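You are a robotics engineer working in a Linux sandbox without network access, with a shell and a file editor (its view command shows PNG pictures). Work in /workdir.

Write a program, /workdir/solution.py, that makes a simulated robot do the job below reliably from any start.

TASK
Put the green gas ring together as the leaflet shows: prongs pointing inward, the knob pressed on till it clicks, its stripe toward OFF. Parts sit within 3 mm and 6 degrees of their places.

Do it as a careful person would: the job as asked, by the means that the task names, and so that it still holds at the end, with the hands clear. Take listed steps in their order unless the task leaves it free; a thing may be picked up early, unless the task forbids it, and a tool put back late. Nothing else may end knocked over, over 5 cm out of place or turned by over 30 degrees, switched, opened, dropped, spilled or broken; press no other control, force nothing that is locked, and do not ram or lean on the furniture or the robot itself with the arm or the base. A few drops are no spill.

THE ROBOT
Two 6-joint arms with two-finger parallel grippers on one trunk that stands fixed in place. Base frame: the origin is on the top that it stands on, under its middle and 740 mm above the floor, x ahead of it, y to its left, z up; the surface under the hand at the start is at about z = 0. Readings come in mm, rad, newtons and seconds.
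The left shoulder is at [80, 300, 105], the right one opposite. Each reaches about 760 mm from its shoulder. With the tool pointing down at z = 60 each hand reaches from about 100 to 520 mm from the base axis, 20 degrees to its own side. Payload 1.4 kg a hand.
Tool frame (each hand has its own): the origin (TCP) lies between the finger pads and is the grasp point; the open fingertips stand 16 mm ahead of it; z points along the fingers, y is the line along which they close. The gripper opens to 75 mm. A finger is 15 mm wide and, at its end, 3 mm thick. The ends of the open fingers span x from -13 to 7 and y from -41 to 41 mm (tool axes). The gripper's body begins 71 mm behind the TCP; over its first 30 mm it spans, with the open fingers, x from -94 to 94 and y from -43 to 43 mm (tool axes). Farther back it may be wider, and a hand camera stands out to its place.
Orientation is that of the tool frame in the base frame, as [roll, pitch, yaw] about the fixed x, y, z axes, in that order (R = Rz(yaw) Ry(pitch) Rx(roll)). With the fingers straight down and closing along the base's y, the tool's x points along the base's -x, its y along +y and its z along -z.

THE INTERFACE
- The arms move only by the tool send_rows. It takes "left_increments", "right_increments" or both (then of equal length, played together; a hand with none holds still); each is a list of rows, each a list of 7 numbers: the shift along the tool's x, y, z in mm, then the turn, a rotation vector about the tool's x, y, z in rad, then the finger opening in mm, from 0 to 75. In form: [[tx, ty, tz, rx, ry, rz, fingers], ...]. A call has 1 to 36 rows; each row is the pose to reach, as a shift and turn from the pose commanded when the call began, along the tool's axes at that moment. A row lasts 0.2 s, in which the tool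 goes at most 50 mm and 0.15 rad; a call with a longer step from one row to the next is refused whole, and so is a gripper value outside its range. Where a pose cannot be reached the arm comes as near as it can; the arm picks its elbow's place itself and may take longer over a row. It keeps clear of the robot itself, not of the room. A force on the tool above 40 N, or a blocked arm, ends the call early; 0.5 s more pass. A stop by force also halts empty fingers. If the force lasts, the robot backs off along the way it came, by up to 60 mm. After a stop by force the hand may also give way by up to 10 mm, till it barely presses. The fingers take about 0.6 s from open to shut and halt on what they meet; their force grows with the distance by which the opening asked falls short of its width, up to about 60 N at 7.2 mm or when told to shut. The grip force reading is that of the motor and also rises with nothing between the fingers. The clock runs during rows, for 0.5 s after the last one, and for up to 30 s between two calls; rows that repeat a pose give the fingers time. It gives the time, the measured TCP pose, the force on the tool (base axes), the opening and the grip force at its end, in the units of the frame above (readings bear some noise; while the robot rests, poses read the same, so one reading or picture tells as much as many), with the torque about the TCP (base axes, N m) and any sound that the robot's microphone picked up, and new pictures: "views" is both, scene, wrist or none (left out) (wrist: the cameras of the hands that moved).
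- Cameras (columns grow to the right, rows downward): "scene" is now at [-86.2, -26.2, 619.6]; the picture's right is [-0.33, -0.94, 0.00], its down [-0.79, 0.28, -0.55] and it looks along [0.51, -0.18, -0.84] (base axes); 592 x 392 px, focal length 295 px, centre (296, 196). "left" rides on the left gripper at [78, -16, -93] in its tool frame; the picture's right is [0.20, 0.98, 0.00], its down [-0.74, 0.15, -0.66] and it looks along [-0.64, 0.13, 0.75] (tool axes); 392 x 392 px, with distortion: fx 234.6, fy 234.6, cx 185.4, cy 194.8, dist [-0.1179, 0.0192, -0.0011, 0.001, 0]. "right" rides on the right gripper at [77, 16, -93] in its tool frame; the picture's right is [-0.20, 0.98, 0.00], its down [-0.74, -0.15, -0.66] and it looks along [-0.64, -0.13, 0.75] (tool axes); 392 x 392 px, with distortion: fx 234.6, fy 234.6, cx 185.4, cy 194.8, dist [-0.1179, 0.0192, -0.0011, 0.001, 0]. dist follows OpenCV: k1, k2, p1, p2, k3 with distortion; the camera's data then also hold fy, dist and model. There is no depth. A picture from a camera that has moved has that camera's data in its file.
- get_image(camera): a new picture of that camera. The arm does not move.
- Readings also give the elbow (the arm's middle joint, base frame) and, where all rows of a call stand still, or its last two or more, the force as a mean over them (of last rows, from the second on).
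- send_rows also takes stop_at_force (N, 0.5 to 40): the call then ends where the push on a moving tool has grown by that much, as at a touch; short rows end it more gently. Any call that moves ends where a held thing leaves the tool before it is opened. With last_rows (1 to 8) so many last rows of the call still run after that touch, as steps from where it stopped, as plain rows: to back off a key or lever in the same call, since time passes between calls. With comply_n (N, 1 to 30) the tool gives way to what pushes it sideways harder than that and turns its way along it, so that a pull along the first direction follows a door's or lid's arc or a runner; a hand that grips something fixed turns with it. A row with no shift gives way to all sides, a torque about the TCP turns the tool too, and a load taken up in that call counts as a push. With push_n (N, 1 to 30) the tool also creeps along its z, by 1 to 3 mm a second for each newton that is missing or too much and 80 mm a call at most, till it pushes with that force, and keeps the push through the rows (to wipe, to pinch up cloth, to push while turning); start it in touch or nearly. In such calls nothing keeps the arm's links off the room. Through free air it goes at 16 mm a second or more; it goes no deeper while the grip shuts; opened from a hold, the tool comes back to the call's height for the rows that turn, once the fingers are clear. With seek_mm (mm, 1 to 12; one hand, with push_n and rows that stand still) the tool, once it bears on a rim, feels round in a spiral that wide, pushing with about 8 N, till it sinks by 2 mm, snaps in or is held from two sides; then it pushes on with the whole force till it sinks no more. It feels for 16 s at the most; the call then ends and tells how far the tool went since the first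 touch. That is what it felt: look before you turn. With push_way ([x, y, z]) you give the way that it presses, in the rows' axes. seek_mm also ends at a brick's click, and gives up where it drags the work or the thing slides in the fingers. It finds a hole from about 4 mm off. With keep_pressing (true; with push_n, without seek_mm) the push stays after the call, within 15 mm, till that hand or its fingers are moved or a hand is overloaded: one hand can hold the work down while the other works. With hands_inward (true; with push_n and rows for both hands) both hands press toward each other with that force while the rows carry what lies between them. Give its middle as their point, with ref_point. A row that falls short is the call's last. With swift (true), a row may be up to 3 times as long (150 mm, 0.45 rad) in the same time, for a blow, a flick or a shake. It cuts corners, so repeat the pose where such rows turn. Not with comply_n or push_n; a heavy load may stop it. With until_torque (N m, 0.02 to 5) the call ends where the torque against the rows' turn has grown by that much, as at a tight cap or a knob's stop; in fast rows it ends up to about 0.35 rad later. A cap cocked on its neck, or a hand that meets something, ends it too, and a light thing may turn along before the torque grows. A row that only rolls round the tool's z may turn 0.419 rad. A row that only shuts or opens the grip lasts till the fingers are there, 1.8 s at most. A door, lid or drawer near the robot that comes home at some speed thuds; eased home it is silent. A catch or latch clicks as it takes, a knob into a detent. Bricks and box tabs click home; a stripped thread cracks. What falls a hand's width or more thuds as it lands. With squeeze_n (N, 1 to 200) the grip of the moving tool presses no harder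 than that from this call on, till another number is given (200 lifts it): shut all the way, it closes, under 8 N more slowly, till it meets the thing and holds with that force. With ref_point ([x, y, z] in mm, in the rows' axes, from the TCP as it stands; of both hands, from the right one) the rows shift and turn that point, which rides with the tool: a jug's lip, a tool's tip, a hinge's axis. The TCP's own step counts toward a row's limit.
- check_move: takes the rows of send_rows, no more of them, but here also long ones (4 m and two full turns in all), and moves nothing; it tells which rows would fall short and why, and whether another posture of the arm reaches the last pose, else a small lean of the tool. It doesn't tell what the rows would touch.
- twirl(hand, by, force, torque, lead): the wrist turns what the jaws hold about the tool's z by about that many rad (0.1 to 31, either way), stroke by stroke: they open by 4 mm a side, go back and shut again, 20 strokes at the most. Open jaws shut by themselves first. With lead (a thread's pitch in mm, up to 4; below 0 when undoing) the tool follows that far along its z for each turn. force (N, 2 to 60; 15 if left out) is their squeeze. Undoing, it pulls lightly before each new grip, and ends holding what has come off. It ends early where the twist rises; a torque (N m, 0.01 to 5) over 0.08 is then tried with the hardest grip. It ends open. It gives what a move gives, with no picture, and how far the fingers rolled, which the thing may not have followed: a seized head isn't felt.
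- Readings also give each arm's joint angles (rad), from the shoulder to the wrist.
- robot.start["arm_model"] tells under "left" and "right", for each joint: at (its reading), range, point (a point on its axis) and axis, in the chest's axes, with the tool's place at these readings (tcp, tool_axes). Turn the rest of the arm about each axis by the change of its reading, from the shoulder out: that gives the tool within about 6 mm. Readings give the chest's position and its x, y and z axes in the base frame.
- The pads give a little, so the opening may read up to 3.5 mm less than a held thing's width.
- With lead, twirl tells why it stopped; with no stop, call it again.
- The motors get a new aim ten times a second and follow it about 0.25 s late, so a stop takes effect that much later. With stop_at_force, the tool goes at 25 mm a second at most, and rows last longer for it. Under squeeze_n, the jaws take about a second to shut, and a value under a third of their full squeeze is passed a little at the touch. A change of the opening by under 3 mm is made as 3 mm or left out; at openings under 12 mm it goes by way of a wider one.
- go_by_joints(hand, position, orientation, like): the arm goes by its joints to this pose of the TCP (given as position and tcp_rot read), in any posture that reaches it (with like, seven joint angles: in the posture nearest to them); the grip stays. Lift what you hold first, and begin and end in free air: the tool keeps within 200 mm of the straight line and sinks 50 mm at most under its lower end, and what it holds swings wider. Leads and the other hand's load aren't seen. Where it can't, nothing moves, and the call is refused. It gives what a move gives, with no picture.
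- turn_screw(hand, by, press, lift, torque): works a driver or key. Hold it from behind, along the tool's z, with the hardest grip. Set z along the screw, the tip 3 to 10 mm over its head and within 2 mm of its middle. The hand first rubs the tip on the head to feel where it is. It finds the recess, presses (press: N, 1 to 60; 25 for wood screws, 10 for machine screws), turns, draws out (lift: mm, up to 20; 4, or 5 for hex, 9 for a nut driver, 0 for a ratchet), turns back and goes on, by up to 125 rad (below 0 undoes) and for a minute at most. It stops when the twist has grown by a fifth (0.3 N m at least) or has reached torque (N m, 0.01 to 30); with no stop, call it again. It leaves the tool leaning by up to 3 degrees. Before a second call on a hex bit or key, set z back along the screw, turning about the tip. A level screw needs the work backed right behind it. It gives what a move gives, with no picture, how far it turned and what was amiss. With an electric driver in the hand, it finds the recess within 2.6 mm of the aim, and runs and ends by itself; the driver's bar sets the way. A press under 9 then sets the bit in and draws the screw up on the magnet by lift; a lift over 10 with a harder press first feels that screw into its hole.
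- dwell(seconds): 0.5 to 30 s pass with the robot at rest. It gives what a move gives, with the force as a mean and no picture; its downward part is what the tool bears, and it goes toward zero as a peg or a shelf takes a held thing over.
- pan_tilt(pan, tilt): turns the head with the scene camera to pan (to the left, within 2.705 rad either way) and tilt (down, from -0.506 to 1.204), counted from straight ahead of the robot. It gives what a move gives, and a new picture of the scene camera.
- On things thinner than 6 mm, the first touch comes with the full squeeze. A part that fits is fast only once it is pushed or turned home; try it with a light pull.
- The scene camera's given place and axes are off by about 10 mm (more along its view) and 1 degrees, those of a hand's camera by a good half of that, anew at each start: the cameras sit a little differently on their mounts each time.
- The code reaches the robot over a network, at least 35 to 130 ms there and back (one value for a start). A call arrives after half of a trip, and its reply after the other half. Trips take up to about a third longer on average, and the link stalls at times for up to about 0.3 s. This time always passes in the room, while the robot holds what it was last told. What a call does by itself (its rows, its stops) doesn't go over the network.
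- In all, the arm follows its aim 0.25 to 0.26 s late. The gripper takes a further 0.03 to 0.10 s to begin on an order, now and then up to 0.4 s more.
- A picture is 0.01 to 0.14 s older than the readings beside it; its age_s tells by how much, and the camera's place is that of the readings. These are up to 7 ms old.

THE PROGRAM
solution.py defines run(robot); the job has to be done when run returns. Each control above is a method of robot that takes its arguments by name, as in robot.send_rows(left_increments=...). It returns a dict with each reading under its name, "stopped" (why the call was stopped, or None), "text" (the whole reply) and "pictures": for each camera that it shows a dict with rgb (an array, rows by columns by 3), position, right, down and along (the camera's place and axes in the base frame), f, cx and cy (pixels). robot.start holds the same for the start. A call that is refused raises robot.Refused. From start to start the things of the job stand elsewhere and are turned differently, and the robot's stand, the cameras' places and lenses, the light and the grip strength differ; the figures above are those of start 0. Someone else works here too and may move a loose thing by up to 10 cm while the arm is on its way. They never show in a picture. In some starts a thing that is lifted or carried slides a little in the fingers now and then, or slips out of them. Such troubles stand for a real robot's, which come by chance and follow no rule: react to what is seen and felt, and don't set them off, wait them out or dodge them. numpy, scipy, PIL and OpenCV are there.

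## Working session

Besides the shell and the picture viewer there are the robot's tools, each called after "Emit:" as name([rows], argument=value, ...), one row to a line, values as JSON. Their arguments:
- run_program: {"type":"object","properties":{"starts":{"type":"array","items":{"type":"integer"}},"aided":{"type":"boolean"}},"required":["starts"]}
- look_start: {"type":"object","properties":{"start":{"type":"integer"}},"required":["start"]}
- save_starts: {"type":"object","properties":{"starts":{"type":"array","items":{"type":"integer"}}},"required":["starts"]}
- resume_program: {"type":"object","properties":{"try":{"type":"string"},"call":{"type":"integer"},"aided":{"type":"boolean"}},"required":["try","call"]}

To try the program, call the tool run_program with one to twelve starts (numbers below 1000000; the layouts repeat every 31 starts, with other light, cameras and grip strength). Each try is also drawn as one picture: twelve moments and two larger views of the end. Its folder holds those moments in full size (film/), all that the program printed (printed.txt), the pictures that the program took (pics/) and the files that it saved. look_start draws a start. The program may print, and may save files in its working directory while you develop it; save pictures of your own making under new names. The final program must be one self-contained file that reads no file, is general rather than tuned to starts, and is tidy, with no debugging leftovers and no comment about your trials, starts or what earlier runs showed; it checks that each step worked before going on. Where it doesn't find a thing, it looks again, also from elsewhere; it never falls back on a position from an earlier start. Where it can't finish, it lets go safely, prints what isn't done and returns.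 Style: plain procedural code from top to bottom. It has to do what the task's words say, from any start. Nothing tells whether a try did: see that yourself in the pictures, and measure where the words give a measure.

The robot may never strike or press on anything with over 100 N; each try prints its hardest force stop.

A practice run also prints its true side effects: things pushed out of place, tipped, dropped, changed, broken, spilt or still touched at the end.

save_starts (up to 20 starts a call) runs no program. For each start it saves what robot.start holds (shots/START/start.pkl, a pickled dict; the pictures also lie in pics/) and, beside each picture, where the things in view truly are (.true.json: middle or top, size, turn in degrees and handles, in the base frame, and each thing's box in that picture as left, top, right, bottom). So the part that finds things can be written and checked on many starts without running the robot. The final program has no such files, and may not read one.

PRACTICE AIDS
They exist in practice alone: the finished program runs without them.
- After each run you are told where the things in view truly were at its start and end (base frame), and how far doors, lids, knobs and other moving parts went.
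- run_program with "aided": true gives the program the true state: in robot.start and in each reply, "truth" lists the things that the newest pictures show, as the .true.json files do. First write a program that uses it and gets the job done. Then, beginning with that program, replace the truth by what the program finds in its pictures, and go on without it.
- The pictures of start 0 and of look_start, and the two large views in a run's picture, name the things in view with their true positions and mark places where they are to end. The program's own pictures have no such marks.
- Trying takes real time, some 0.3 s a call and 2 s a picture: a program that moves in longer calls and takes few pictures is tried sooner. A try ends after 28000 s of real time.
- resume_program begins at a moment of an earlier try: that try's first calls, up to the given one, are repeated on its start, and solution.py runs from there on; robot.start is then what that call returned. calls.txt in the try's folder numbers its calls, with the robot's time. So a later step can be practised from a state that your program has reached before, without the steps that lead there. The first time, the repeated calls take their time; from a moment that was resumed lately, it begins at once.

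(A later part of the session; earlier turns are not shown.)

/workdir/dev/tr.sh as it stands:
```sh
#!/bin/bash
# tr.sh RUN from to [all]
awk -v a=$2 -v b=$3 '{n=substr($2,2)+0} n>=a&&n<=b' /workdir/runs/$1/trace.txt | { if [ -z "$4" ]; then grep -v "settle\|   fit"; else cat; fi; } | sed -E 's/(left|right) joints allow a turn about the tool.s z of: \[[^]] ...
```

```bash
cd /workdir; cat src/d_shapes.py src/e_fit.py; cat dev/sum.py
```

```text
FINGER = [(-62, 7, -72, 26, 4), (-47, 7, -62, 22.6, 3.2), (-11, 7, -28.7, 7.5, 0.85), (16, 7, -5.2, 2.8, 0)]


def fingers_shape(opening):
    """Each row of FINGER is a section: z, front x, back x, and the outer and inner y from the pad."""
    loops = [[(front, inner, z), (front, outer, z), (back, min(outer, inner + 3), z), (back, inner, z)]
             for z, front, back, outer, inner in FINGER]
    loops = np.array(loops + [[(0, 1.5, 16)] * 4]) + [0, opening / 2, 0]
    return joined([loft(side, [-1] * 4, [0, 0.5, 1, 1, 0]) for side in (loops, loops[:, ::-1] * [1, -1, 1])],
                  mix=GREY, plain=True)


GREY = (0.33, 0.34, 0.33)
PLATE_TOP, SOCKET_DEPTH, SPINDLE_X, LEAFLET_LEAN = 57.4, 14.1, -112.4, 0.468
SOCKETS = [pose(R=rz(a * DEG)) @ pose([88.3, 0, 0]) for a in (45, -45, 135, -135)]


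def stove_shape():
    plate = loft([oblong(-143.1, 103, 103, z, 14.8, 5) for z in (8, PLATE_TOP)] + [level(np.zeros((24, 2)), PLATE_TOP)],
                 [0, 0], [0, 0.5, 0], 4)
    socket = loft([oblong(-15.2, 15.2, 7, PLATE_TOP, 2.5, 2), oblong(-15.2, 15.2, 7, 70.7, 2.5, 2),
                   oblong(-11.7, 11.7, 3.43, 70.7, 0.3, 2), oblong(-11.7, 11.7, 3.43, PLATE_TOP, 0.3, 2)],
                  [0, 0, -1], [0, 0.3, 1, 0])
    collar = turned([(20, PLATE_TOP, 0, 0), (20, 74, 0.3, 0), (12.8, 74, 1, -1), (12.8, PLATE_TOP, 0, 0)])
    boss = turned([(8.3, PLATE_TOP, 0, 0), (8.3, 60.4, 0.5, 0), (0, 60.4, 0, 0)], 24)
    spindle = turned([(2.93, 60.4, 1, -1), (2.93, 68.9, 1, -1), (0, 68.9, 0, 0)], 16)
    return joined([plate, collar, moved(joined([boss, spindle]), pose([SPINDLE_X, 0, 0]))]
                  + [moved(socket, T) for T in SOCKETS], mix=(0.1, 0.3, 0.6))


def dish_shape():
    return joined([turned([(60.3, 0, 0.5, -1), (66, 16.5, 1, -1), (62.5, 19, 0.5, -1), (58.85, 3.2, 0.3, -1),
                           (20.2, 0.8, 1, -1), (20.2, 0, 1, -1)], 64)], mix=(1, 0, 0))


def head_shape():
    return joined([turned([(12.3, 0, 0.3, 0), (12.3, 14.1, 0, 0), (27, 14.1, 0.5, 0), (27, 25, 1, 0), (18.1, 25, 0.5, 0),
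                           (18.1, 31, 0.5, 0), (15.2, 31, 1, -1), (8.8, 20, 0.3, -2), (8.8, 0, 0, 0)])], mix=GREY)


def ring_shape():
    return joined([turned([(27, 0, 1, -1), (27, 13.4, 1, -1), (18.7, 13.4, 1, -1), (18.7, 0, 1, -1)])],
                  mix=(-0.5, -0.5, 1), plain=True)


def cap_shape():
    return joined([turned([(18, 0, 0.3, -1), (18, 6.7, 0, -1), (28.5, 6.7, 1, -1), (28.5, 14.7, 1, -1),
                           (26.2, 17, 1, -1), (0, 17, 0, -1)])], mix=GREY)


def knob_shape():
    """The white stripe lies on the +x half of the fin. Disc and fin have rounded upper edges."""
    rounding = [(1 - np.cos(a), 1 - np.sin(a)) for a in np.linspace(0, np.pi / 2, 4)]
    disc = turned([(16.8, 0, 1, -1)] + [(16.8 - 1.5 * a, 11.2 - 1.5 * b, 1, -1) for a, b in rounding] + [(0, 11.2, 0, -1)], 32)
    sections = [(0, 11.2)] + [(1.8 * a, 26.9 - 1.8 * b) for a, b in rounding]
    fin = loft([oblong(inset - 16.4, 16.4 - inset, 5.2 - inset, z, 1.9 - inset, 3) for inset, z in sections]
               + [oblong(1.7, 14.7, 1.5, 26.9, 0.01, 3), level(np.tile([8.2, 0], (16, 1)), 26.9)],
               [-1] * 5 + [1], [0, 1, 1, 1, 1, 1.5, 0], 1.5)
    return joined([disc, fin], mix=GREY)


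PRONG_OUTLINE = np.array([(-10.8, 0), (10.8, 0), (10.8, 55), (51.1, 63.8), (51.1, 68), (-4.6, 68), (-10.8, 57.8)])


def prong_shape():
    """The leg stands on the origin and the arm points along +x."""
    spine = np.array([(0, 8), (0, 8), (2, 60), (47, 66), (47, 66), (2, 60), (2, 60)])
    plate = loft([level(spine, -2.95), level(PRONG_OUTLINE, -2.95), level(PRONG_OUTLINE, 2.95), level(spine, 2.95)],
                 [-1, -1, -1], [0, 1, 1, 0])
    return joined([moved(plate, pose(R=rx(np.pi / 2)))], mix=(1, 0, 0))


SLOTS = [pose([0, y, 10]) for y in (60, 20, -20, -60)]


def rack_shape():
    board = loft([oblong(-33.4, 33.4, 77.1, z) for z in (0, 8.8)] + [level(np.zeros((8, 2)), 8.8)], [0, 0], [0.3, 0.5, 0], 3)
    holder = loft([oblong(-16.2, 16.2, 8.6, z, 2.5, 2) for z in (-1.2, 14)]
                  + [oblong(-12, 12, 4, z, 0.3, 2) for z in (14, 0)], [0, 0, -1], [0, 0.2, 0.2, 0])
    return joined([board] + [moved(holder, T) for T in SLOTS], mix=(1, 0, 0))


def leaflet_shape():
    """The sheet's lower edge lies on the y axis, and the sheet leans toward +x."""
    sheet = loft([oblong(0, 297, 210, 0), oblong(0, 297, 210, 0.5), level(np.tile([150, 0], (8, 1)), 0.5)], [0, 0], [0, 1, 0], 8)
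    return joined([moved(sheet, pose(R=ry(LEAFLET_LEAN - np.pi / 2)))], mix=GREY)


# ---------------------------------------------------------------------------
# Fitting a shape to a picture
# ---------------------------------------------------------------------------

def project(picture, X):
    """Pixels of points given in the camera's frame."""
    z = np.maximum(X[..., 2], 1.0)
    x, y = X[..., 0] / z, X[..., 1] / z
    if "dist" in picture:
        k1, k2, p1, p2, _ = picture["dist"]
        r2 = np.minimum(x * x + y * y, 2.5)
        k = 1 + k1 * r2 + k2 * r2 * r2
        x, y = x * k + 2 * p1 * x * y + p2 * (r2 + 2 * x * x), y * k + p1 * (r2 + 2 * y * y) + 2 * p2 * x * y
    return np.stack([picture["f"] * x + picture["cx"], picture.get("fy", picture["f"]) * y + picture["cy"]], -1)


def sample(image, uv):
    return cv2.remap(image, uv.astype(np.float32), None, cv2.INTER_LINEAR, borderMode=cv2.BORDER_REPLICATE)


def hidden(X, triangles):
    """Which points lie behind a triangle; both in the camera's frame."""
    a, b, c = triangles.astype(np.float32).transpose(1, 0, 2)
    n = unit(np.cross(b - a, c - a))
    depth = (n * a).sum(1)
    a, b, c, n, depth = (v[depth < 0] for v in (a, b, c, n, depth))
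    X = X.astype(np.float32)
    behind = X @ n.T < depth - 0.25
    for p, q in ((a, b), (b, c), (c, a)):
        behind &= X @ np.cross(p, q).T <= 0
    return behind.any(1)


def in_picture(shot, X):
    """Which points (camera frame) fall on free pixels."""
    height, width = shot["free"].shape
    u, v = np.moveaxis(project(shot, X).round().astype(int), -1, 0)
    inside = (X[..., 2] > 30) & (norm(X[..., :2]) < 1.5 * X[..., 2]) & (u > 2) & (v > 2) & (u < width - 3) & (v < height - 3)
    return inside & shot["free"][v.clip(0, height - 1), u.clip(0, width - 1)]


def visible_edges(shot, shape, T, blockers=(), cropped=True):
    """The edge points of a shape at T (camera frame) that show, with their contrast's sign (0: either)."""
    E = shape["edges"]
    X = apply(T, E[:, :3])
    ray = unit(X) @ T[:3, :3]
    left, right = -(E[:, 6:9] * ray).sum(1), -(E[:, 9:12] * ray).sum(1)
    sharp = (E[:, 6:9] * E[:, 9:12]).sum(1) < 0.85
    outline = (left > 0) != (right > 0)
    crease = (left > 0) & (right > 0) & (sharp | (E[:, 12] != E[:, 13]))
    sign = np.where(outline & (E[:, 12] == E[:, 13]), np.sign(left) * E[:, 12], E[:, 12] - E[:, 13])
    if shape.get("plain"):
        crease &= sign != 0
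    index = np.flatnonzero(outline | crease)
    if cropped:
        index = index[in_picture(shot, X[index])]
    index = index[~hidden(X[index], np.concatenate([apply(T, shape["triangles"]), *blockers]))]
    scale = norm(np.cross(E[index, 3:6], ray[index])) * shot["f"] / norm(X[index])
    return {"index": index, "points": E[index, :3], "along": E[index, 3:6], "sign": np.sign(sign[index]),
            "weight": E[index, 14] * np.minimum(scale, 1.5)}


def widened(mask, pixels):
    return cv2.dilate(mask, cv2.getStructuringElement(cv2.MORPH_ELLIPSE, (2 * pixels + 1,) * 2)) > 0


def covered(shot, shape, T, pixels=3):
    """The pixels on and next to a shape at T (camera frame)."""
    mask = np.zeros(shot["rgb"].shape[:2], np.uint8)
    X = apply(T, shape["triangles"])
    for triangle in project(shot, X[(X[..., 2] > 10).all(1)]).round().astype(np.int32):
        cv2.fillConvexPoly(mask, triangle, 1)
    return widened(mask, pixels)


def lined(shot, shape, T, blockers):
    """The pixels next to a shape's edges."""
    mask = np.zeros(shot["rgb"].shape[:2], np.uint8)
    u, v = project(shot, apply(T, visible_edges(shot, shape, T, blockers)["points"])).round().astype(int).T
    mask[v, u] = 1
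    return widened(mask, 3)


def edge_geometry(shot, edges, T):
    """Pixels of the edge points, the unit vectors to their left, and how the pixels move with a twist of T."""
    X = apply(T, edges["points"])
    uv = project(shot, X)
    by_shift = np.stack([(project(shot, X + 0.01 * T[:3, k]) - uv) / 0.01 for k in range(3)], -1)
    by_turn = np.cross(edges["points"][:, None, :], by_shift)
    along = unit((by_shift @ edges["along"][:, :, None])[..., 0])
    return uv, np.c_[along[:, 1], -along[:, 0]], np.concatenate([by_shift, by_turn], -1)


def brightness(shot, shape, blur):
    key = (shape["mix"], blur)
    if key not in shot:
        grey = shot["rgb"].astype(np.float32) @ np.float32(shape["mix"])
        shot[key] = cv2.GaussianBlur(grey, (0, 0), blur)
    return shot[key]


def match_edges(shot, shape, edges, T, reach):
    """For each edge point: how far to its left the picture's edge lies, how clear that is, and the Jacobian."""
    uv, normal, J = edge_geometry(shot, edges, T)
    steps = np.arange(-reach - 1.25, reach + 1.3, 0.5)
    across = uv[:, None] + steps[:, None] * normal[:, None]
    aside = 0.8 * normal[:, None, ::-1] * [1, -1]
    grey = brightness(shot, shape, 0.6)
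    profile = sum(sample(grey, across + k * aside) for k in (-1, 0, 1)) / 3
    slope = (profile[:, 3:] - profile[:, :-3]) / 1.5
    steps = (steps[3:] + steps[:-3]) / 2
    slope = np.where(edges["sign"][:, None] == 0, np.abs(slope), slope * edges["sign"][:, None])
    before, middle, after = slope[:, :-2], slope[:, 1:-1], slope[:, 2:]
    peak = (middle >= before) & (middle > after) & (middle > 0)
    clear = np.where(peak, middle ** 2 / (middle ** 2 + 16), 0)
    merit = clear * np.abs(middle) ** 0.25 * np.exp(-0.5 * (steps[1:-1] / (0.7 * reach)) ** 2)
    best = np.arange(len(uv)), merit.argmax(1)
    fine = 0.25 * (after[best] - before[best]) / np.maximum(2 * middle[best] - before[best] - after[best], 1e-6)
    return steps[1:-1][best[1]] + np.clip(fine, -0.25, 0.25), clear[best], (normal[:, :, None] * J).sum(1)


def refine(shot, shape, edges, T, guess, prior, reaches):
    """Gauss-Newton on the edges. Gives the pose, the picture's information on it, and the share of edges found."""
    for reach in reaches:
        offset, clear, J = match_edges(shot, shape, edges, T, reach)
        known, step = twist_to(T, guess), np.zeros(6)
        for _ in range(4):
            miss = offset - J @ step
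            agree = clear / (1 + (miss / (0.4 * reach)) ** 2) ** 2
            weighted = J.T * (agree * edges["weight"])
            information = weighted @ J
            step = np.linalg.solve(information + prior, weighted @ offset + prior @ known)
        T = nudge(T, step)
    found = clear * np.exp(-0.5 * (miss / 0.7) ** 2)
    return T, information, found @ edges["weight"] / edges["weight"].sum()


def some_edges(edges, count):
    """That many of the edge points, spread by their weight."""
    total = np.cumsum(edges["weight"])
    index = np.searchsorted(total, (np.arange(count) + 0.5) / count * total[-1])
    return {key: value[index] for key, value in edges.items()}


def agreement(shot, shape, blur, uv, normal, sign):
    """For each row of pixels uv: how well the blurred picture has edges there that run as expected, from -1 to 1."""
    key = (shape["mix"], blur, "slopes")
    if key not in shot:
        grey = brightness(shot, shape, blur)
        slopes = np.dstack([cv2.Sobel(grey, -1, 1, 0), cv2.Sobel(grey, -1, 0, 1)]) / 8
        shot[key] = slopes / (norm(slopes)[..., None] + 3.5 / blur) * shot["free"][..., None]
    met = cv2.remap(shot[key], uv.astype(np.float32), None, cv2.INTER_LINEAR)
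    met = met[..., 0] * normal[:, 0].astype(np.float32) + met[..., 1] * normal[:, 1].astype(np.float32)
    return np.where(sign == 0, met * met, met * np.abs(met) * sign.astype(np.float32)).mean(1)


def likely_twists(shot, shape, edges, T, covariance, count):
    """Tries many poses round T on a blurred picture and gives the best unlike ones."""
    rng, edges = np.random.default_rng(0), some_edges(edges, 240)
    uv, normal, J = edge_geometry(shot, edges, T)
    root = np.linalg.cholesky(covariance)
    _, sizes, modes = np.linalg.svd((normal[:, :, None] * J).sum(1) @ root / np.sqrt(len(uv)), full_matrices=False)
    root = root @ modes.T
    to_pixels = (J @ root).reshape(-1, 6).T

    def score(draws, blur):
        pixels = uv + (draws @ to_pixels).reshape(len(draws), -1, 2)
        return agreement(shot, shape, blur, pixels, normal, edges["sign"]) - 0.002 * (draws ** 2).sum(1)

    draws = rng.normal(size=(int(np.clip(np.prod(1 + 1.5 * sizes), 200, 12000)), 6)) * 1.2 * (sizes > 0.4)
    draws[0] = 0
    for blur, keep, jitter in ((1.8, 60, 1.2), (1.4, 30, 0.7), (1.0, 30, 0.4)):
        draws = draws[np.argsort(-score(draws, blur))[:keep]]
        trials = draws[:, None] + rng.normal(size=(len(draws), 24, 6)) * np.minimum(jitter / sizes, 0.4)
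        trials[:, 0] = draws
        draws = trials[np.arange(len(draws)), score(trials.reshape(-1, 6), blur).reshape(-1, 24).argmax(1)]
    chosen = []
    for draw in draws[np.argsort(-score(draws, 1.0))]:
        if all(norm((draw - taken) * sizes) > 1.2 for taken in chosen):
            chosen.append(draw)
    return [root @ draw for draw in chosen[:count]]


def locate(shot, shape, guess, covariance, blockers=(), tries=5):
    """Finds a shape near a guessed pose (camera frame). None if too little of it would show."""
    shot, edges = dict(shot), visible_edges(shot, shape, guess, blockers)
    if edges["weight"].sum() < 8:
        return None
    prior, best = np.linalg.inv(covariance), None
    for twist in likely_twists(shot, shape, edges, guess, covariance, tries):
        T = nudge(guess, twist)
        for reaches in ((3, 2), (2, 1.5, 1.5)):
            edges = visible_edges(shot, shape, T, blockers)
            if edges["weight"].sum() < 8:
                break
            T, information, share = refine(shot, shape, edges, T, guess, prior, reaches)
        else:
            off = twist_to(guess, T)
            merit = share - 0.003 * off @ prior @ off
            if best is None or merit > best["merit"]:
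                best = {"pose": T, "information": information, "share": share, "merit": merit,
                        "amount": edges["weight"].sum()}
    return best


def grid_round(centre, radius, step):
    line = np.arange(-(radius // step), radius // step + 1) * step
    offsets = np.stack(np.meshgrid(line, line), -1).reshape(-1, 2)
    return level(centre[:2] + offsets[norm(offsets) <= radius], 0)


def scan(shot, shape, centre, radius, yaws, step):
    """Tries a shape all over the table within a radius. Gives (agreement, pose) for the best places, apart from each other."""
    shot, view, size = dict(shot), inv(shot["camera"]), min(np.ptp(shape["triangles"].reshape(-1, 3), axis=0)[:2])
    shape = dict(shape, edges=np.random.default_rng(0).permutation(shape["edges"])[:max(900, len(shape["edges"]) // 3)])
    places = grid_round(centre, radius, step)
    places = places[in_picture(dict(shot, free=np.ones_like(shot["free"])), apply(view, places + 10 * UP))]
    cells = (places[:, :2] // (0.33 * shot["camera"][2, 3])) @ [1, 1000]
    found = []
    for cell in np.unique(cells):
        members = places[cells == cell]
        middle = members.mean(0)
        shifts = ((members - middle) @ view[:3, :3].T).astype(np.float32)
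        blur = max(0.8, round(1.2 * step * shot["f"] / norm(apply(view, middle))) / 2)
        for yaw in yaws:
            T = view @ pose(middle, rz(yaw))
            edges = some_edges(visible_edges(shot, shape, T, cropped=False), 80)
            uv = project(shot, apply(T, edges["points"]).astype(np.float32) + shifts[:, None])
            score = agreement(shot, shape, blur, uv, edge_geometry(shot, edges, T)[1], edges["sign"])
            found += [(score[i], members[i], yaw) for i in np.argsort(-score)[:12]]
    best = []
    for score, place, yaw in sorted(found, key=lambda f: -f[0]):
        if len(best) < 4 and all(norm(place - T[:3, 3]) > 0.6 * size for _, T in best):
            best.append((score, pose(place, rz(yaw))))
    return best


import sys,re,glob
for d in sorted(glob.glob(f'/workdir/runs/{sys.argv[1]}*')):
    out='';last=''
    for l in open(d+'/trace.txt'):
        w=l.split()
        if len(w)<3:continue
        vec=lambda:[float(x) for x in re.findall(r'\[(.*?)\]',l)[-1].split()]
        if w[2]=='LEG':
            k=3+(w[3]=='prong');out+=' |%s%s%s%s%s'%(w[3][:2],w[k+1][0].upper(),w[k+3],'e' if w[k+4] in('62','34.40') else '',{'stove':'','rack':'~r','None':'~t'}[w[k+5]])
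        elif w[2]=='after':
            v=vec();out+=' %.0f'%v[2]+(w[1] if v[2]>3.5 or abs(v[0])+abs(v[1])>3 else '')
        elif w[2]=='SLID':
            v=vec()
            if max(map(abs,v))>4:out+=' S%s(%.0fmm,%.0fd)'%(w[1],sum(x*x for x in v[:3])**.5,sum(x*x for x in v[3:])**.5)
        elif w[2]=='SOUND':out+=' '+re.search(r'heard: (\w+)',l)[1]+w[1]
        elif w[2]=='FIND' and '|' in out:out+=' F'+w[3][:2]+w[1]
        elif w[2] in('SETBACK','STOP') and 'it sank' not in l and 'went since' not in l:
            t=' '.join(w[3:])[:70];out+=' <%s %s>'%(w[1],t) if t!=last else '*';last=t
    print(d.split('/')[-1],w[0]+'s',out)
```

```bash
cd /workdir; python3 dev/sum.py 025; cat dev/zv.py | head -40; ls runs/025_start48
```

```text
025_start32 1121s  <#7 lost sight of the stove> |diL8 <#29 lost sight of the dish> Fdi#29 |diL0 5#43 |heL8 0 |riL16 3 |caL8 -1 |prL0 0 |prL23 1 |prL0 1 |prL0 1 |prL8 2 |knL8 snap#136 0
025_start34 1776s  |diL8 <#29 stopped in row 5 (left hand): the held thing left the tool; the comman> <#29 the left arm was stopped: stopped in row 5 (left hand): the held thing> Fdi#29 |diL0 3 |heL8 -1 |riL-27 3#57 3#60 3 6#68 <#68 the ring does not go into its place> |riL-19 1 |caL8 0 |prR16 -1 |prL16 1 |prR16 14#121 1 |prL8 11#142 11#146 11#152 10#157 <#157 the prong 1 does not go into its place> -1#162 12#166 -1#170 <#179 lost sight of the stove> Fst#179 <#188 no way to carry the prong 1>***
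025_start47 996s  |diL8 4#28 |heL8 <#31 lost sight of the head> Fhe#31 |heL0* Fhe#35 |heL16* Fhe#40 |heL-10 1 |riL0 0 |caL29 1#69 |prL8 1 |prL8 -0 |prL-19 1 |prL0 1 |prL8 1 |knL23 snap#128 0
025_start48 1397s  |diR8 <#30 lost sight of the stove> Fst#30 S#40(9mm,2d) |diR0 5#51 |heR8 1 |riR8 -0 |caR8 1 |prR23 0 |prR8 -2 |prR-19 -0 |prR8 13#120 11#123 11#126 13#130 <#130 the prong 1 does not go into its place> 6#134 |prR0 0 |prR46 2#154 1#158 1#167 <#172 None right hand out of reach, approached as far as the arm can: row 3 > <#172 None right hand out of reach, approached as far as the arm can: row 4 >************** -18#176 <#176 the prong 2 does not go into its place> <#176 no way to carry the prong 2>**********
025_start57 1770s  |diR8 3 |heR8 1 |riR16 3 |caR16 -1 |prR16 0 |prR16 15#85 15#89 15#93 2 |prR16 <#101 lost sight of the rack> Fra#101 |prR23 <#106 lost sight of the prong 1> <#111 the prong 1 does not sit right> |prR8 -0 |prR8 2 |prR29 -0 |prR29 14#147 14#151 3#154 3#159 <#159 the prong 3 does not go into its place> <#166 lost sight of the rack> Fra#166 <#187 no way to carry the prong 3>*
025_start65 2215s  |diL8 S#31(6mm,1d) 3 |heL8 <#39 stopped in row 5 (left hand): the held thing left the tool; the comman> <#39 the left arm was stopped: stopped in row 5 (left hand): the held thing> Fhe#39 |heL0 <#45 stopped in row 5 (left hand): the held thing left the tool; the comman> <#45 the left arm was stopped: stopped in row 5 (left hand): the held thing> Fhe#45 <#85 the head is nowhere to be seen> Fhe#85* Fhe#125* Fhe#162* Fhe#202* Fhe#240
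025_start70 1475s  |diL8 2 |heL0 0 |riL8 2 |caL0 -1 |prR23 1#71 -2 |prL16 -2 |prR23 1 -1 |prL8 -1 |prL23 1 |prR23 1#140 -0 |knL34 <#148 lost sight of the knob> Fkn#148 <#149 no way to take the knob>*****
025_start79 1208s  |diR8 6#32 |heR8 1 |riR8 1 |caR8 1 |prR23 1 |prR16 -1 |prR-19 -0 |prR8 1 |prR53 3#111 -0#118 -0#127 <#129 None right hand out of reach, approached as far as the arm can: row 20> <#129 None right hand out of reach, approached as far as the arm can: row 11> <#129 None right hand out of reach, approached as far as the arm can: row 4 > <#129 None right hand out of reach, approached as far as the arm can: row 9 > <#130 None right hand out of reach, approached as far as the arm can: row 6 > <#130 None right hand out of reach, approached as far as the arm can: row 2 >** <#131 None right hand out of reach, approached as far as the arm can: row 1 >*** <#132 None right hand out of reach, approached as far as the arm can: row 2 >** <#133 None right hand out of reach, approached as far as the arm can: row 1 >*********** <#135 None right hand out of reach, approached as far as the arm can: row 3 > <#135 None right hand out of reach, approached as far as the arm can: row 2 > 45#136* <#136 the prong 2 does not go into its place> <#136 no way to carry the prong 2>************
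from v0 import *
import sys
# zoomed view: python3 zv.py u0 v0 u1 v1 sc RUN:id ...
u0,v0_,u1,v1,sc=map(int,sys.argv[1:6]);ims=[];C={}
for a in sys.argv[6:]:
    r,i=a.split(':');r=glob.glob(f'/workdir/runs/{r}')[0]
    if r not in C:C[r]=pickle.load(open(r+'/log.pkl','rb'))['shots']
    x=C[r][int(i)];s=dict(x['shot']);s['rgb']=(255*(s['rgb']/255)**.55).astype(np.uint8)
    b=(u0,v0_,u1,v1) if s['hand']=='left' else (371-u1,v0_,371-u0,v1)
    for F in ([],x['fits'][:1]+x['fits'][1:][-1:]):
        im=draw(s,[(f['shape'],f['fit']['pose'] if f['fit'] else f['guess'],f['blockers'],f.get('free')) for f in F],sc,b)
        cv2.putText(im,a[-9:],(5,20),0,.6,(255,255,0),2);ims.append(im)
save('a',grid(ims,min(len(ims),1600//((u1-u0)*sc))))
calls.txt
film
film.png
log.pkl
pics
printed.txt
solution.py
trace.txt
```

```bash
cd /workdir; W=200 dev/tr.sh 025_start48 106 176 | cut -c1-190 | head -190
```

```text
737 #106    prong -0.10 0.33 -0.32 True 50.10
737 #106 align prong 1 [-1.55 -8.12 50.08 -4.79  2.09  0.51]
742 #107    prong -0.06 0.21 -0.24 True 28.10
742 #107 align prong 1 [-2.81 -0.18 28.09 -0.03  0.59 -0.06]
754 #108    prong -0.05 0.11 -0.17 True 17.71
754 #108 align prong 1 [-0.76  0.51 17.71  0.16  0.01  0.02]
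762 #109    prong 0.16 0.19 -0.24 True 17.94
762 #109 align prong 1 [ 0.32 -0.22 17.94 -0.04 -0.1   0.08]
782 #109 press  went: [0.7, 0.3, 0.0] [-3.4, -4.7, 11.7]
786 #109 press [2.9, -5.9, 14.6]
787 #110    prong -0.04 0.25 -0.31 True -0.02
787 #110 after prong 1 [ 0.68  0.12 -0.03 -0.88 -0.64 -1.33]
791 #111 placed prong 1 0.43 147 [ 0.01 -0.86 -0.01 -0.84  0.15 -0.7 ]
796 #112 LEG prong 1 right 6.67 8 6 stove [62. 62.]
808 #114 grip prong 1 [-0.95  0.76  0.62  0.1  -0.24 -0.04]
812 #115    prong -0.61 0.07 -0.21 True 27.17
821 #116    prong -1.00 0.02 -0.25 True 53.67
821 #116 align prong 1 [ 3.04 -1.21 53.67  0.5  -0.44  0.39]
825 #117    prong -1.41 -0.04 -0.20 True 30.08
825 #117 align prong 1 [-0.94 -1.02 30.07 -0.15  0.12  0.12]
830 #118    prong -1.62 -0.05 -0.14 True 17.72
830 #118 align prong 1 [-0.91 -0.31 17.72 -0.11  0.09 -0.31]
834 #119    prong -1.95 -0.07 -0.10 True 17.96
834 #119 align prong 1 [ 0.11 -0.56 17.96  0.03 -0.2  -0.16]
852 #119 press  went: [0.1, 0.8, 0.0] [-4.1, -3.0, 11.5]
856 #119 press [2.0, 1.0, 14.4]
857 #120    prong 3.23 -0.00 0.03 False 13.48
857 #120 after prong 1 [-1.12  1.35 13.49  2.23  1.56 -0.53]
859 #121    prong 3.00 0.01 0.18 False 15.37
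859 #121 align prong 1 [-0.11 -0.38 15.37  1.92  1.21 -0.19]
867 #122    prong 3.24 0.01 -0.01 False 18.52
867 #122 align prong 1 [-0.01 -0.06 18.52 -0.09 -0.09 -0.13]
885 #122 press  went: [0.0, -0.1, -0.2] [1.7, -1.1, 10.3]
890 #122 press [1.5, 1.5, 13.8]
890 #123    prong 3.08 0.12 -0.06 True 10.75
890 #123 after prong 1 [-0.51  0.3  10.75  2.5   1.4  -1.56]
892 #124    prong 3.10 0.21 -0.33 False 18.63
892 #124 align prong 1 [ 0.08 -0.27 18.62  2.35  1.13 -1.55]
896 #125    prong 3.13 0.31 -0.56 False 18.98
896 #125 align prong 1 [-0.38 -0.48 18.97  0.03 -0.1   0.04]
915 #125 press  went: [0.0, 0.5, -0.1] [-5.4, -3.3, 9.8]
919 #125 press [1.8, 0.5, 14.9]
920 #126    prong 3.00 0.18 -0.17 True 10.91
920 #126 after prong 1 [-0.85  0.01 10.9   2.66  1.71 -0.57]
922 #127    prong 3.06 0.38 -0.64 True 19.23
922 #127 align prong 1 [-0.62 -0.11 19.21  2.89  1.31 -0.74]
926 #128    prong 3.19 0.60 -1.03 True 18.70
926 #128 align prong 1 [-0.9   0.25 18.68 -0.04 -0.17 -0.21]
930 #129    prong 3.20 0.41 -0.64 True 18.49
930 #129 align prong 1 [-0.16  0.13 18.47 -0.15  0.31 -0.17]
948 #129 press  went: [-0.2, -1.4, -0.5] [3.2, 1.1, 11.3]
953 #129 press [0.4, 0.3, 14.1]
954 #130    prong 3.20 0.13 -0.22 True 12.93
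954 #130 after prong 1 [-1.38  1.1  12.93  2.86  3.78 -0.76]
955 #130 SETBACK the prong 1 does not go into its place
966 #131    prong 3.08 0.54 -0.95 True 57.31
966 #131 align prong 1 [ 4.14 -3.03 57.31 -0.57 -1.43  0.48]
970 #132    prong 3.04 0.38 -0.88 True 29.90
970 #132 align prong 1 [-2.97  0.82 29.88 -0.14  0.37 -0.26]
978 #133    prong 3.00 0.13 -0.41 True 18.43
978 #133 align prong 1 [-0.39  0.1  18.42 -0.17  0.36  0.38]
992 #133 press  went: [-0.1, 2.0, -12.3] | stopped in row 3 (right hand): it sank and bears again, or is held from two sides;  [-0.5, 0.2, 1.4]
996 #133 press [0.0, -0.8, 16.0]
997 #134    prong 2.88 0.27 -1.15 False 6.15
997 #134 after prong 1 [ 1.91  0.41  6.15 -1.94 -0.85 -3.33]
1001 #135 placed prong 1 0.76 95 [-0.63  0.   -0.65 -0.06 -0.07 -0.29]
1005 #136 LEG prong 1 right 6.91 0 6 stove [62. 62.]
1021 #138 grip prong 1 [ 0.11  0.63  0.31 -0.04 -0.16 -0.3 ]
1026 #139    prong -0.37 0.00 -0.06 False 25.91
1034 #140    prong -0.34 -0.35 0.02 True 52.52
1034 #140 align prong 1 [ 2.4  -0.75 52.54  1.61  2.64  2.41]
1038 #141    prong -0.30 -0.35 0.02 True 28.79
1038 #141 align prong 1 [-0.75 -0.78 28.79 -0.44 -0.05 -0.39]
1051 #142    prong -0.30 -0.36 0.03 True 18.14
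1051 #142 align prong 1 [-0.11 -0.41 18.15 -0.06  0.14  0.29]
1070 #142 press  went: [0.2, 0.5, 0.0] [-6.1, -4.0, 10.5]
1074 #142 press [1.7, 4.0, 13.8]
1075 #143    prong -0.19 -0.25 -0.13 True 0.38
1075 #143 after prong 1 [ 2.04  0.74  0.37  1.94 -0.4  -0.17]
1079 #144 placed prong 1 0.41 159 [-2.2  -0.92  2.22 -0.16 -6.83 -8.27]
1085 #145 placed prong 1 0.56 97 [ 0.8   0.57 -1.32 -0.79  0.07 -0.52]
1093 #146 LEG prong 2 right 9.59 46 6 stove [-62.  62.]
1119 #149 grip prong 2 [-0.99 -0.45 -0.89  0.73 -0.5  -0.71]
1124 #150    prong 0.20 0.02 0.02 True 45.35
1130 #151    prong 0.33 0.03 0.00 True 51.61
1130 #151 align prong 2 [-6.02 -3.53 51.61 -1.07  1.23 -4.12]
1139 #152    prong 0.50 -0.02 0.02 True 27.81
1139 #152 align prong 2 [-1.32 -0.86 27.81 -0.24  0.46 -0.13]
1147 #153    prong 0.36 0.04 -0.01 True 18.48
1147 #153 align prong 2 [-0.05  0.39 18.48  0.03 -0.01  0.13]
1160 #153 press  went: [-2.6, -0.1, -12.7] | stopped in row 3 (right hand): it sank and bears again, or is held from two sides;  [0.8, -1.3, -0.2]
1164 #153 press [-6.5, -1.3, 14.7]
1165 #154    prong 0.23 1.90 -1.05 True 2.20
1165 #154 after prong 2 [ 4.51 -0.29  2.36  1.69 -6.33 -4.22]
1167 #155    prong 0.13 0.20 -0.11 True 14.96
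1167 #155 align prong 2 [ 1.79 -1.44 14.97  1.24 -5.03 -4.29]
1176 #156    prong 0.10 -0.23 0.13 True 18.01
1176 #156 align prong 2 [-0.69 -0.57 18.01 -0.32  0.22 -0.08]
1184 #157    prong -0.02 -0.29 0.17 True 18.99
1184 #157 align prong 2 [ 0.25  0.02 18.99 -0.01 -0.02  0.04]
1200 #157 press  went: [4.3, -0.4, -12.7] | stopped in row 3 (right hand): it sank and bears again, or is held from two sides;  [0.3, -1.8, 0.0]
1204 #157 press [-7.2, -3.1, 16.2]
1205 #158    prong -0.21 -2.46 1.58 True 1.41
1205 #158 after prong 2 [ 7.63 -0.02  1.24  3.04 -3.58 -3.99]
1207 #159    prong -0.83 -1.50 0.98 True 12.12
1207 #159 align prong 2 [ 7.24 -1.01 12.03  1.91 -3.05 -4.45]
1212 #160    prong -0.56 -1.33 0.83 False 29.65
1212 #160 align prong 2 [ 0.42  0.83 29.65  0.08 -0.37  0.14]
1216 #161    prong 1.47 -0.55 0.30 False 27.60
1216 #161 align prong 2 [ 0.47 -0.86 27.6  -0.28 -0.41  0.03]
1225 #162    prong 15.64 -0.29 0.26 False 4.55
1225 #162 align prong 2 [ 0.44 -0.87  4.56 -0.05 -0.1  -0.29]
1242 #163    prong 19.27 -1.97 1.19 False 16.15
1242 #163 align prong 2 [-1.11  0.98 16.17  0.06  0.63  0.26]
1250 #164    prong 20.79 -0.89 0.53 False 17.23
1250 #164 align prong 2 [ 1.24 -0.4  17.23 -0.18 -0.75  0.03]
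1263 #165    prong -0.87 0.59 -0.77 False 39.85
1263 #165 align prong 2 [ 1.3  -0.6  39.85 -0.2  -1.26  0.03]
1267 #166    prong 2.14 -0.77 0.42 False 15.98
1267 #166 align prong 2 [-1.2   0.05 16.    0.18  1.14 -0.07]
1289 #166 press  went: [3.2, -0.1, -8.5] | stopped in row 3 (right hand): it sank and bears again, or is held from two sides;  [-0.2, -1.2, 0.0]
1293 #166 press [-7.8, -1.6, 14.2]
1294 #167    prong 2.11 -2.50 1.76 False 1.04
1294 #167 after prong 2 [ 8.74 -0.58  0.93  2.43 -2.19 -3.5 ]
1296 #168    prong -1.89 -0.12 0.20 False 14.34
1296 #168 align prong 2 [ 9.46 -1.31 14.33  1.31 -2.63 -4.1 ]
1301 #169    prong -2.23 0.15 -0.02 False 30.70
1301 #169 align prong 2 [ 0.29  0.56 30.69  0.21 -0.26  0.56]
1306 #170    prong 20.75 -1.30 0.95 False 6.56
1306 #170 align prong 2 [-0.94 -0.33  7.21 -0.11  0.86  0.25]
1322 #171    prong 1.89 0.28 0.29 True 27.16
1322 #171 align prong 2 [-2.34 -1.85 27.41 -1.2  -0.12  1.84]
1339 #172    prong 1.84 0.24 0.09 False 8.16
1339 #172 align prong 2 [ 7.07 -1.72  9.04 -2.98 -2.65  6.79]
1340 #172 STOP None right hand out of reach, approached as far as the arm can: row 3 (row 3: the arm would meet the robot's body; short by 14.0 mm and 0.07 rad) | right joints allow a turn a
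1343 #172 STOP None right hand out of reach, approached as far as the arm can: row 4 (row 4: the arm would meet the robot's body; short by 7.0 mm and 0.035 rad) | right joints allow a turn a
1345 #172 STOP None right hand out of reach, approached as far as the arm can: row 4 (row 4: the arm would meet the robot's body; short by 4.0 mm and 0.017 rad) | right joints allow a turn a
1347 #172 STOP None right hand out of reach, approached as far as the arm can: row 4 (row 4: the arm would meet the robot's body; short by 5.0 mm and 0.017 rad) | right joints allow a turn a
1348 #173    prong 1.86 -0.00 0.14 False -3.11
1348 #173 align prong 2 [ 38.91  11.44  -2.13  -6.46 -10.42  21.73]
1350 #173 STOP None right hand out of reach, approached as far as the arm can: row 4 (row 4: the arm would meet the robot's body; short by 7.0 mm and 0.017 rad) | right joints allow a turn a
1352 #173 STOP None right hand out of reach, approached as far as the arm can: row 4 (row 4: the arm would meet the robot's body; short by 7.0 mm and 0.017 rad) | right joints allow a turn a
1354 #173 STOP None right hand out of reach, approached as far as the arm can: row 4 (row 4: the arm would meet the robot's body; short by 6.0 mm and 0.017 rad) | right joints allow a turn a
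1357 #173 STOP None right hand out of reach, approached as far as the arm can: row 4 (row 4: the arm would meet the robot's body; short by 6.0 mm and 0.017 rad) | right joints allow a turn a
1358 #174    prong 1.87 -0.02 0.08 False -3.82
1358 #174 align prong 2 [ 40.05  12.02  -2.82  -6.62 -10.29  22.81]
1360 #174 STOP None right hand out of reach, approached as far as the arm can: row 4 (row 4: the arm would meet the robot's body; short by 6.0 mm and 0.017 rad) | right joints allow a turn a
1362 #174 STOP None right hand out of reach, approached as far as the arm can: row 4 (row 4: the arm would meet the robot's body; short by 6.0 mm and 0.017 rad) | right joints allow a turn a
1364 #174 STOP None right hand out of reach, approached as far as the arm can: row 4 (row 4: the arm would meet the robot's body; short by 6.0 mm and 0.017 rad) | right joints allow a turn a
1366 #174 STOP None right hand out of reach, approached as far as the arm can: row 4 (row 4: the arm would meet the robot's body; short by 6.0 mm and 0.017 rad) | right joints allow a turn a
1367 #175    prong 1.87 -0.05 0.07 False -3.95
1367 #175 align prong 2 [ 41.3   11.99  -2.95  -7.28 -10.94  22.52]
1369 #175 STOP None right hand out of reach, approached as far as the arm can: row 4 (row 4: the arm would meet the robot's body; short by 5.0 mm and 0.017 rad) | right joints allow a turn a
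1371 #175 STOP None right hand out of reach, approached as far as the arm can: row 4 (row 4: the arm would meet the robot's body; short by 6.0 mm and 0.017 rad) | right joints allow a turn a
1374 #175 STOP None right hand out of reach, approached as far as the arm can: row 4 (row 4: the arm would meet the robot's body; short by 4.0 mm and 0.017 rad) | right joints allow a turn a
1376 #175 STOP None right hand out of reach, approached as far as the arm can: row 4 (row 4: the arm would meet the robot's body; short by 6.0 mm and 0.017 rad) | right joints allow a turn a
1386 #175 press right hand out of reach, approached as far as the arm can: row 3 (row 3: the arm would meet the robot's body; short by 0.0 mm and 0.0 rad) |  went: [16.0, 5.0, -12.5] | stopp
1390 #175 press [-7.2, -6.2, 14.5]
1391 #176    prong 1.89 -0.00 0.00 False -19.13
1391 #176 after prong 2 [ 75.45  20.58 -18.04  -7.81 -19.1   18.93]
1394 #176 SETBACK the prong 2 does not go into its place
1397 #176 SETBACK no way to carry the prong 2
1397 #176 SETBACK no way to carry the prong 2
1397 #176 SETBACK no way to carry the prong 2
1397 #176 SETBACK no way to carry the prong 2
1397 #176 SETBACK no way to carry the prong 2
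1397 #176 SETBACK no way to carry the prong 2
1397 #176 SETBACK no way to carry the prong 2
1397 #176 SETBACK no way to carry the prong 2
1397 #176 SETBACK no way to carry the prong 2
1397 #176 SETBACK no way to carry the prong 2
1397 #176 SETBACK no way to carry the prong 2
1397 #176 real 1658 cpu 117
```

View /workdir/runs/025_start48/film.png

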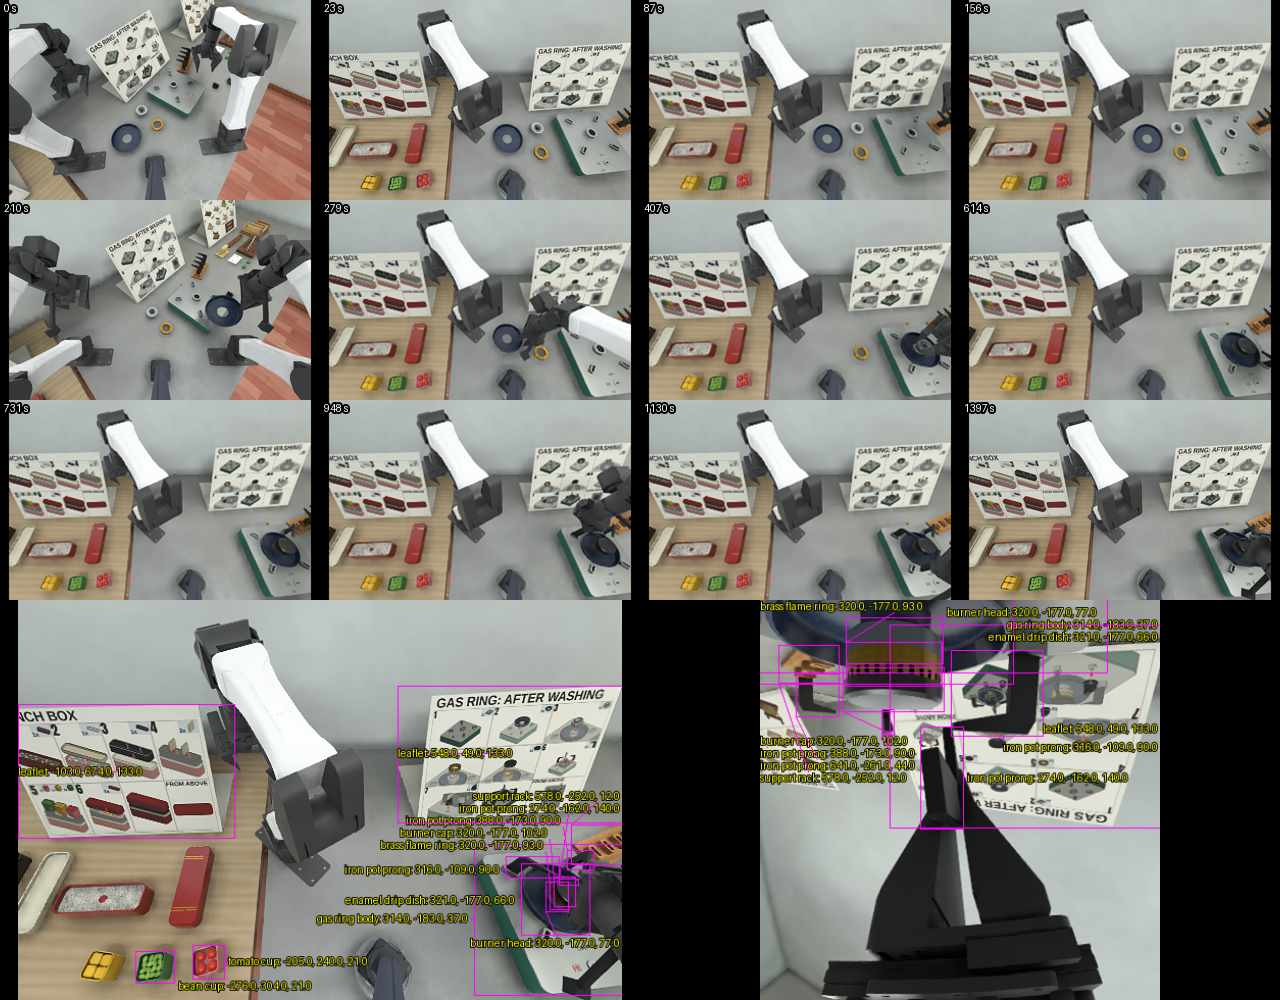

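```bash
cd /workdir/dev; cat v0.py; cat sv.py; cat h5.py | head -60
```

```text
import pickle,time,glob
for f in sorted(glob.glob('/workdir/src/*.py')): exec(compile(open(f).read(),f,'exec'))
from data import load,save,grid,ortho
def trace(*a):pass
np.set_printoptions(precision=2, suppress=True, linewidth=200)
def draw(shot,items,sc=3,box=None):
    im=cv2.resize(shot['rgb'],None,fx=sc,fy=sc,interpolation=cv2.INTER_CUBIC)
    for it in items:
        shape,T=it[:2]
        if len(it)>3 and it[3] is not None:shot=dict(shot,free=np.unpackbits(it[3])[:shot['free'].size].reshape(shot['free'].shape)>0)
        e=visible_edges(shot,shape,T,it[2] if len(it)>2 else ())
        if not len(e['points']):continue
        uv=project(shot,apply(T,e['points']))
        for (u,v),s in zip(uv,e['sign']):
            cv2.circle(im,(int(round((u+.5)*sc-.5)),int(round((v+.5)*sc-.5))),1 if sc>2 else 0,(255,0,0) if s else (0,255,0),-1)
    if box is not None: im=im[max(0,int(box[1]*sc)):int(box[3]*sc),max(0,int(box[0]*sc)):int(box[2]*sc)]
    return np.ascontiguousarray(im)
def ba(build,P,free,obs,reaches=(3,3,2,2,1.5,1.5),pw=0.05,verbose=True):
    """obs: dicts with shot,T,guess,prior,blockers(optional),group(optional: shared object pose given C cam pose)"""
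    P={k:v+(np.random.rand()*.01 if k in free else 0) for k,v in P.items()}
    for reach in reaches:
        M=build(P);dM=[]
        for k in free:
            for e in (1e-4,-1e-4):
                M2=build({**P,k:P[k]+e})
                if M2['edges'].shape==M['edges'].shape:break
            dM.append((M2['edges'][:,:3]-M['edges'][:,:3])/e)
        dM=np.stack(dM,-1);n=len(free)
        Z=[]
        for o in obs:
            e=visible_edges(o['shot'],M,o['T'],o.get('blockers',()))
            if len(e['index'])<10:continue
            off,clear,J=match_edges(o['shot'],M,e,o['T'],reach)
            Jp=(J[:,:3,None]*dM[e['index']]).sum(1)
            Z.append([o,off,clear*e['weight'],J,Jp,np.zeros(6),e['weight'].sum()])
        dp=np.zeros(n)
        for it in range(4):
            H=np.eye(n)*pw;g=np.zeros(n);tmp=[];sh=[]
            for z in Z:
                o,off,c,J,Jp,st,am=z
                miss=off-J@st-Jp@dp;w=c/(1+(miss/(.4*reach))**2)**2
                A=np.linalg.inv((J.T*w)@J+o['prior']);B=(J.T*w)@Jp;b=(J.T*w)@off+o['prior']@twist_to(o['T'],o['guess'])
                H+=(Jp.T*w)@Jp-B.T@A@B;g+=(Jp.T*w)@off-B.T@A@b;tmp.append((A,B,b))
                o['share']=(c*np.exp(-.5*(miss/.7)**2)).sum()/am;sh.append(o['share'])
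                o['info']=(J.T*w)@J
            dp=np.linalg.solve(H,g)
            for z,(A,B,b) in zip(Z,tmp):z[5]=A@(b-B@dp)
        for z in Z:z[0]['T']=nudge(z[0]['T'],z[5])
        for k,d in zip(free,dp):P[k]+=d
        if verbose:print(reach,'share %.3f'%np.mean(sh),'max step %.2f'%abs(dp).max())
    sd=np.sqrt(np.diag(np.linalg.inv(H)))
    print(', '.join(f'{k}={P[k]:.2f}({s:.2f})' for k,s in zip(free,sd)))
    return P
def scatter(x,y,c=None,title='',W=520,H=400):
    x,y=np.asarray(x,float),np.asarray(y,float);im=np.full((H,W,3),255,np.uint8)
    c=np.zeros(len(x)) if c is None else np.asarray(c,float)
    col=cv2.applyColorMap((255*(c-c.min())/(np.ptp(c)+1e-9)).astype(np.uint8)[:,None],cv2.COLORMAP_JET)[:,0,::-1]
    X=lambda v:int(50+(W-60)*(v-x.min())/(np.ptp(x)+1e-9));Y=lambda v:int(H-25-(H-50)*(v-y.min())/(np.ptp(y)+1e-9))
    for k in np.linspace(0,1,6):
        u,v=x.min()+k*np.ptp(x),y.min()+k*np.ptp(y)
        cv2.line(im,(X(u),25),(X(u),H-25),(225,)*3);cv2.line(im,(50,Y(v)),(W-10,Y(v)),(225,)*3)
        cv2.putText(im,'%.3g'%u,(X(u)-25,H-8),0,.4,(0,0,0));cv2.putText(im,'%.3g'%v,(2,Y(v)),0,.4,(0,0,0))
    for a,b,k in zip(x,y,col):cv2.circle(im,(X(a),Y(b)),2,tuple(map(int,k)),-1)
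    cv2.putText(im,title+' c %.3g..%.3g'%(c.min(),c.max()),(50,15),0,.5,(0,0,0));return im

def state(run,k=0):
    S=pickle.load(open(f'/workdir/runs/{run}/log.pkl','rb'))['log'][k]
    for n in ('things','obstacles','belief','now','room'):globals()[n].clear();globals()[n].update(S[n])
    print(S['why'])
from v0 import *
import sys
L=pickle.load(open(f'/workdir/runs/{sys.argv[1]}/log.pkl','rb'))['shots']
ids=[int(a) for a in sys.argv[2:] if a.lstrip('-').isdigit()];raw='raw' in sys.argv
sc=2 if len(ids)<=6 else 1.5 if len(ids)<=9 else 1
ims=[]
for i in ids:
    x=L[i];s=dict(x['shot']);s['rgb']=(255*(s['rgb']/255)**.75).astype(np.uint8)
    im=draw(s,[] if raw else [(f['shape'],f['fit']['pose'] if f['fit'] else f['guess'],f['blockers'],f.get('free')) for f in x['fits']],sc,(20,0,372,290) if 'hand' in s else None)
    cv2.putText(im,str(i),(5,20),0,.7,(255,255,0),2);ims.append(im)
save('a',grid(ims,{1:1,2:2,4:2}.get(len(ids),3 if len(ids)<=9 else 5)))
from v0 import *
import sys
G=pickle.load(open('held.pkl','rb'))
def run_grasp(g):
    belief.update(g['belief']);held=dict(name='prong 1',shape=shape_of('prong'),pose=g['pose']);begin_prong(held);out=[]
    for n,x in enumerate(g['shots'][:6]):
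        s=x['shot']
        if not x['base']:seat=inv(mount(s['hand']))@held['gripped']@pose([0,0,-60])
        else:
            stove=len(x['base'][0]['edges'])>1500 and np.ptp(x['base'][0]['triangles'][...,0])>200
            seat=x['base'][1]@pose([0,0,56.5 if stove else 10])
        h=(inv(seat)@inv(mount(s['hand']))@held['gripped'])[2,3]
        pressed=n>2 and prev-h>2.5 and h<16
        prev=h
        follow_prong(s,held,seat,pressed)
        d=inv(held['gripped'])@held['pose']
        out.append('%5.1f%5.1f%5.1f%s%s'%(held['slid'],d[0,3],rot_vector(d)[1]/DEG,' ' if held['sure'] else '?','P%2.0f'%(h-held['slid']) if pressed else ''))
    return out
for k in range(int(sys.argv[1]),len(G),2):
    g=G[k];T=inv(g['pose'])
    print('%2d %s %s%3d'%(k,g['run'],'arm' if T[0,0]>0 else 'bck',round(-np.arcsin(T[2,0])/DEG)),'|'.join(run_grasp(g)),flush=True)
```

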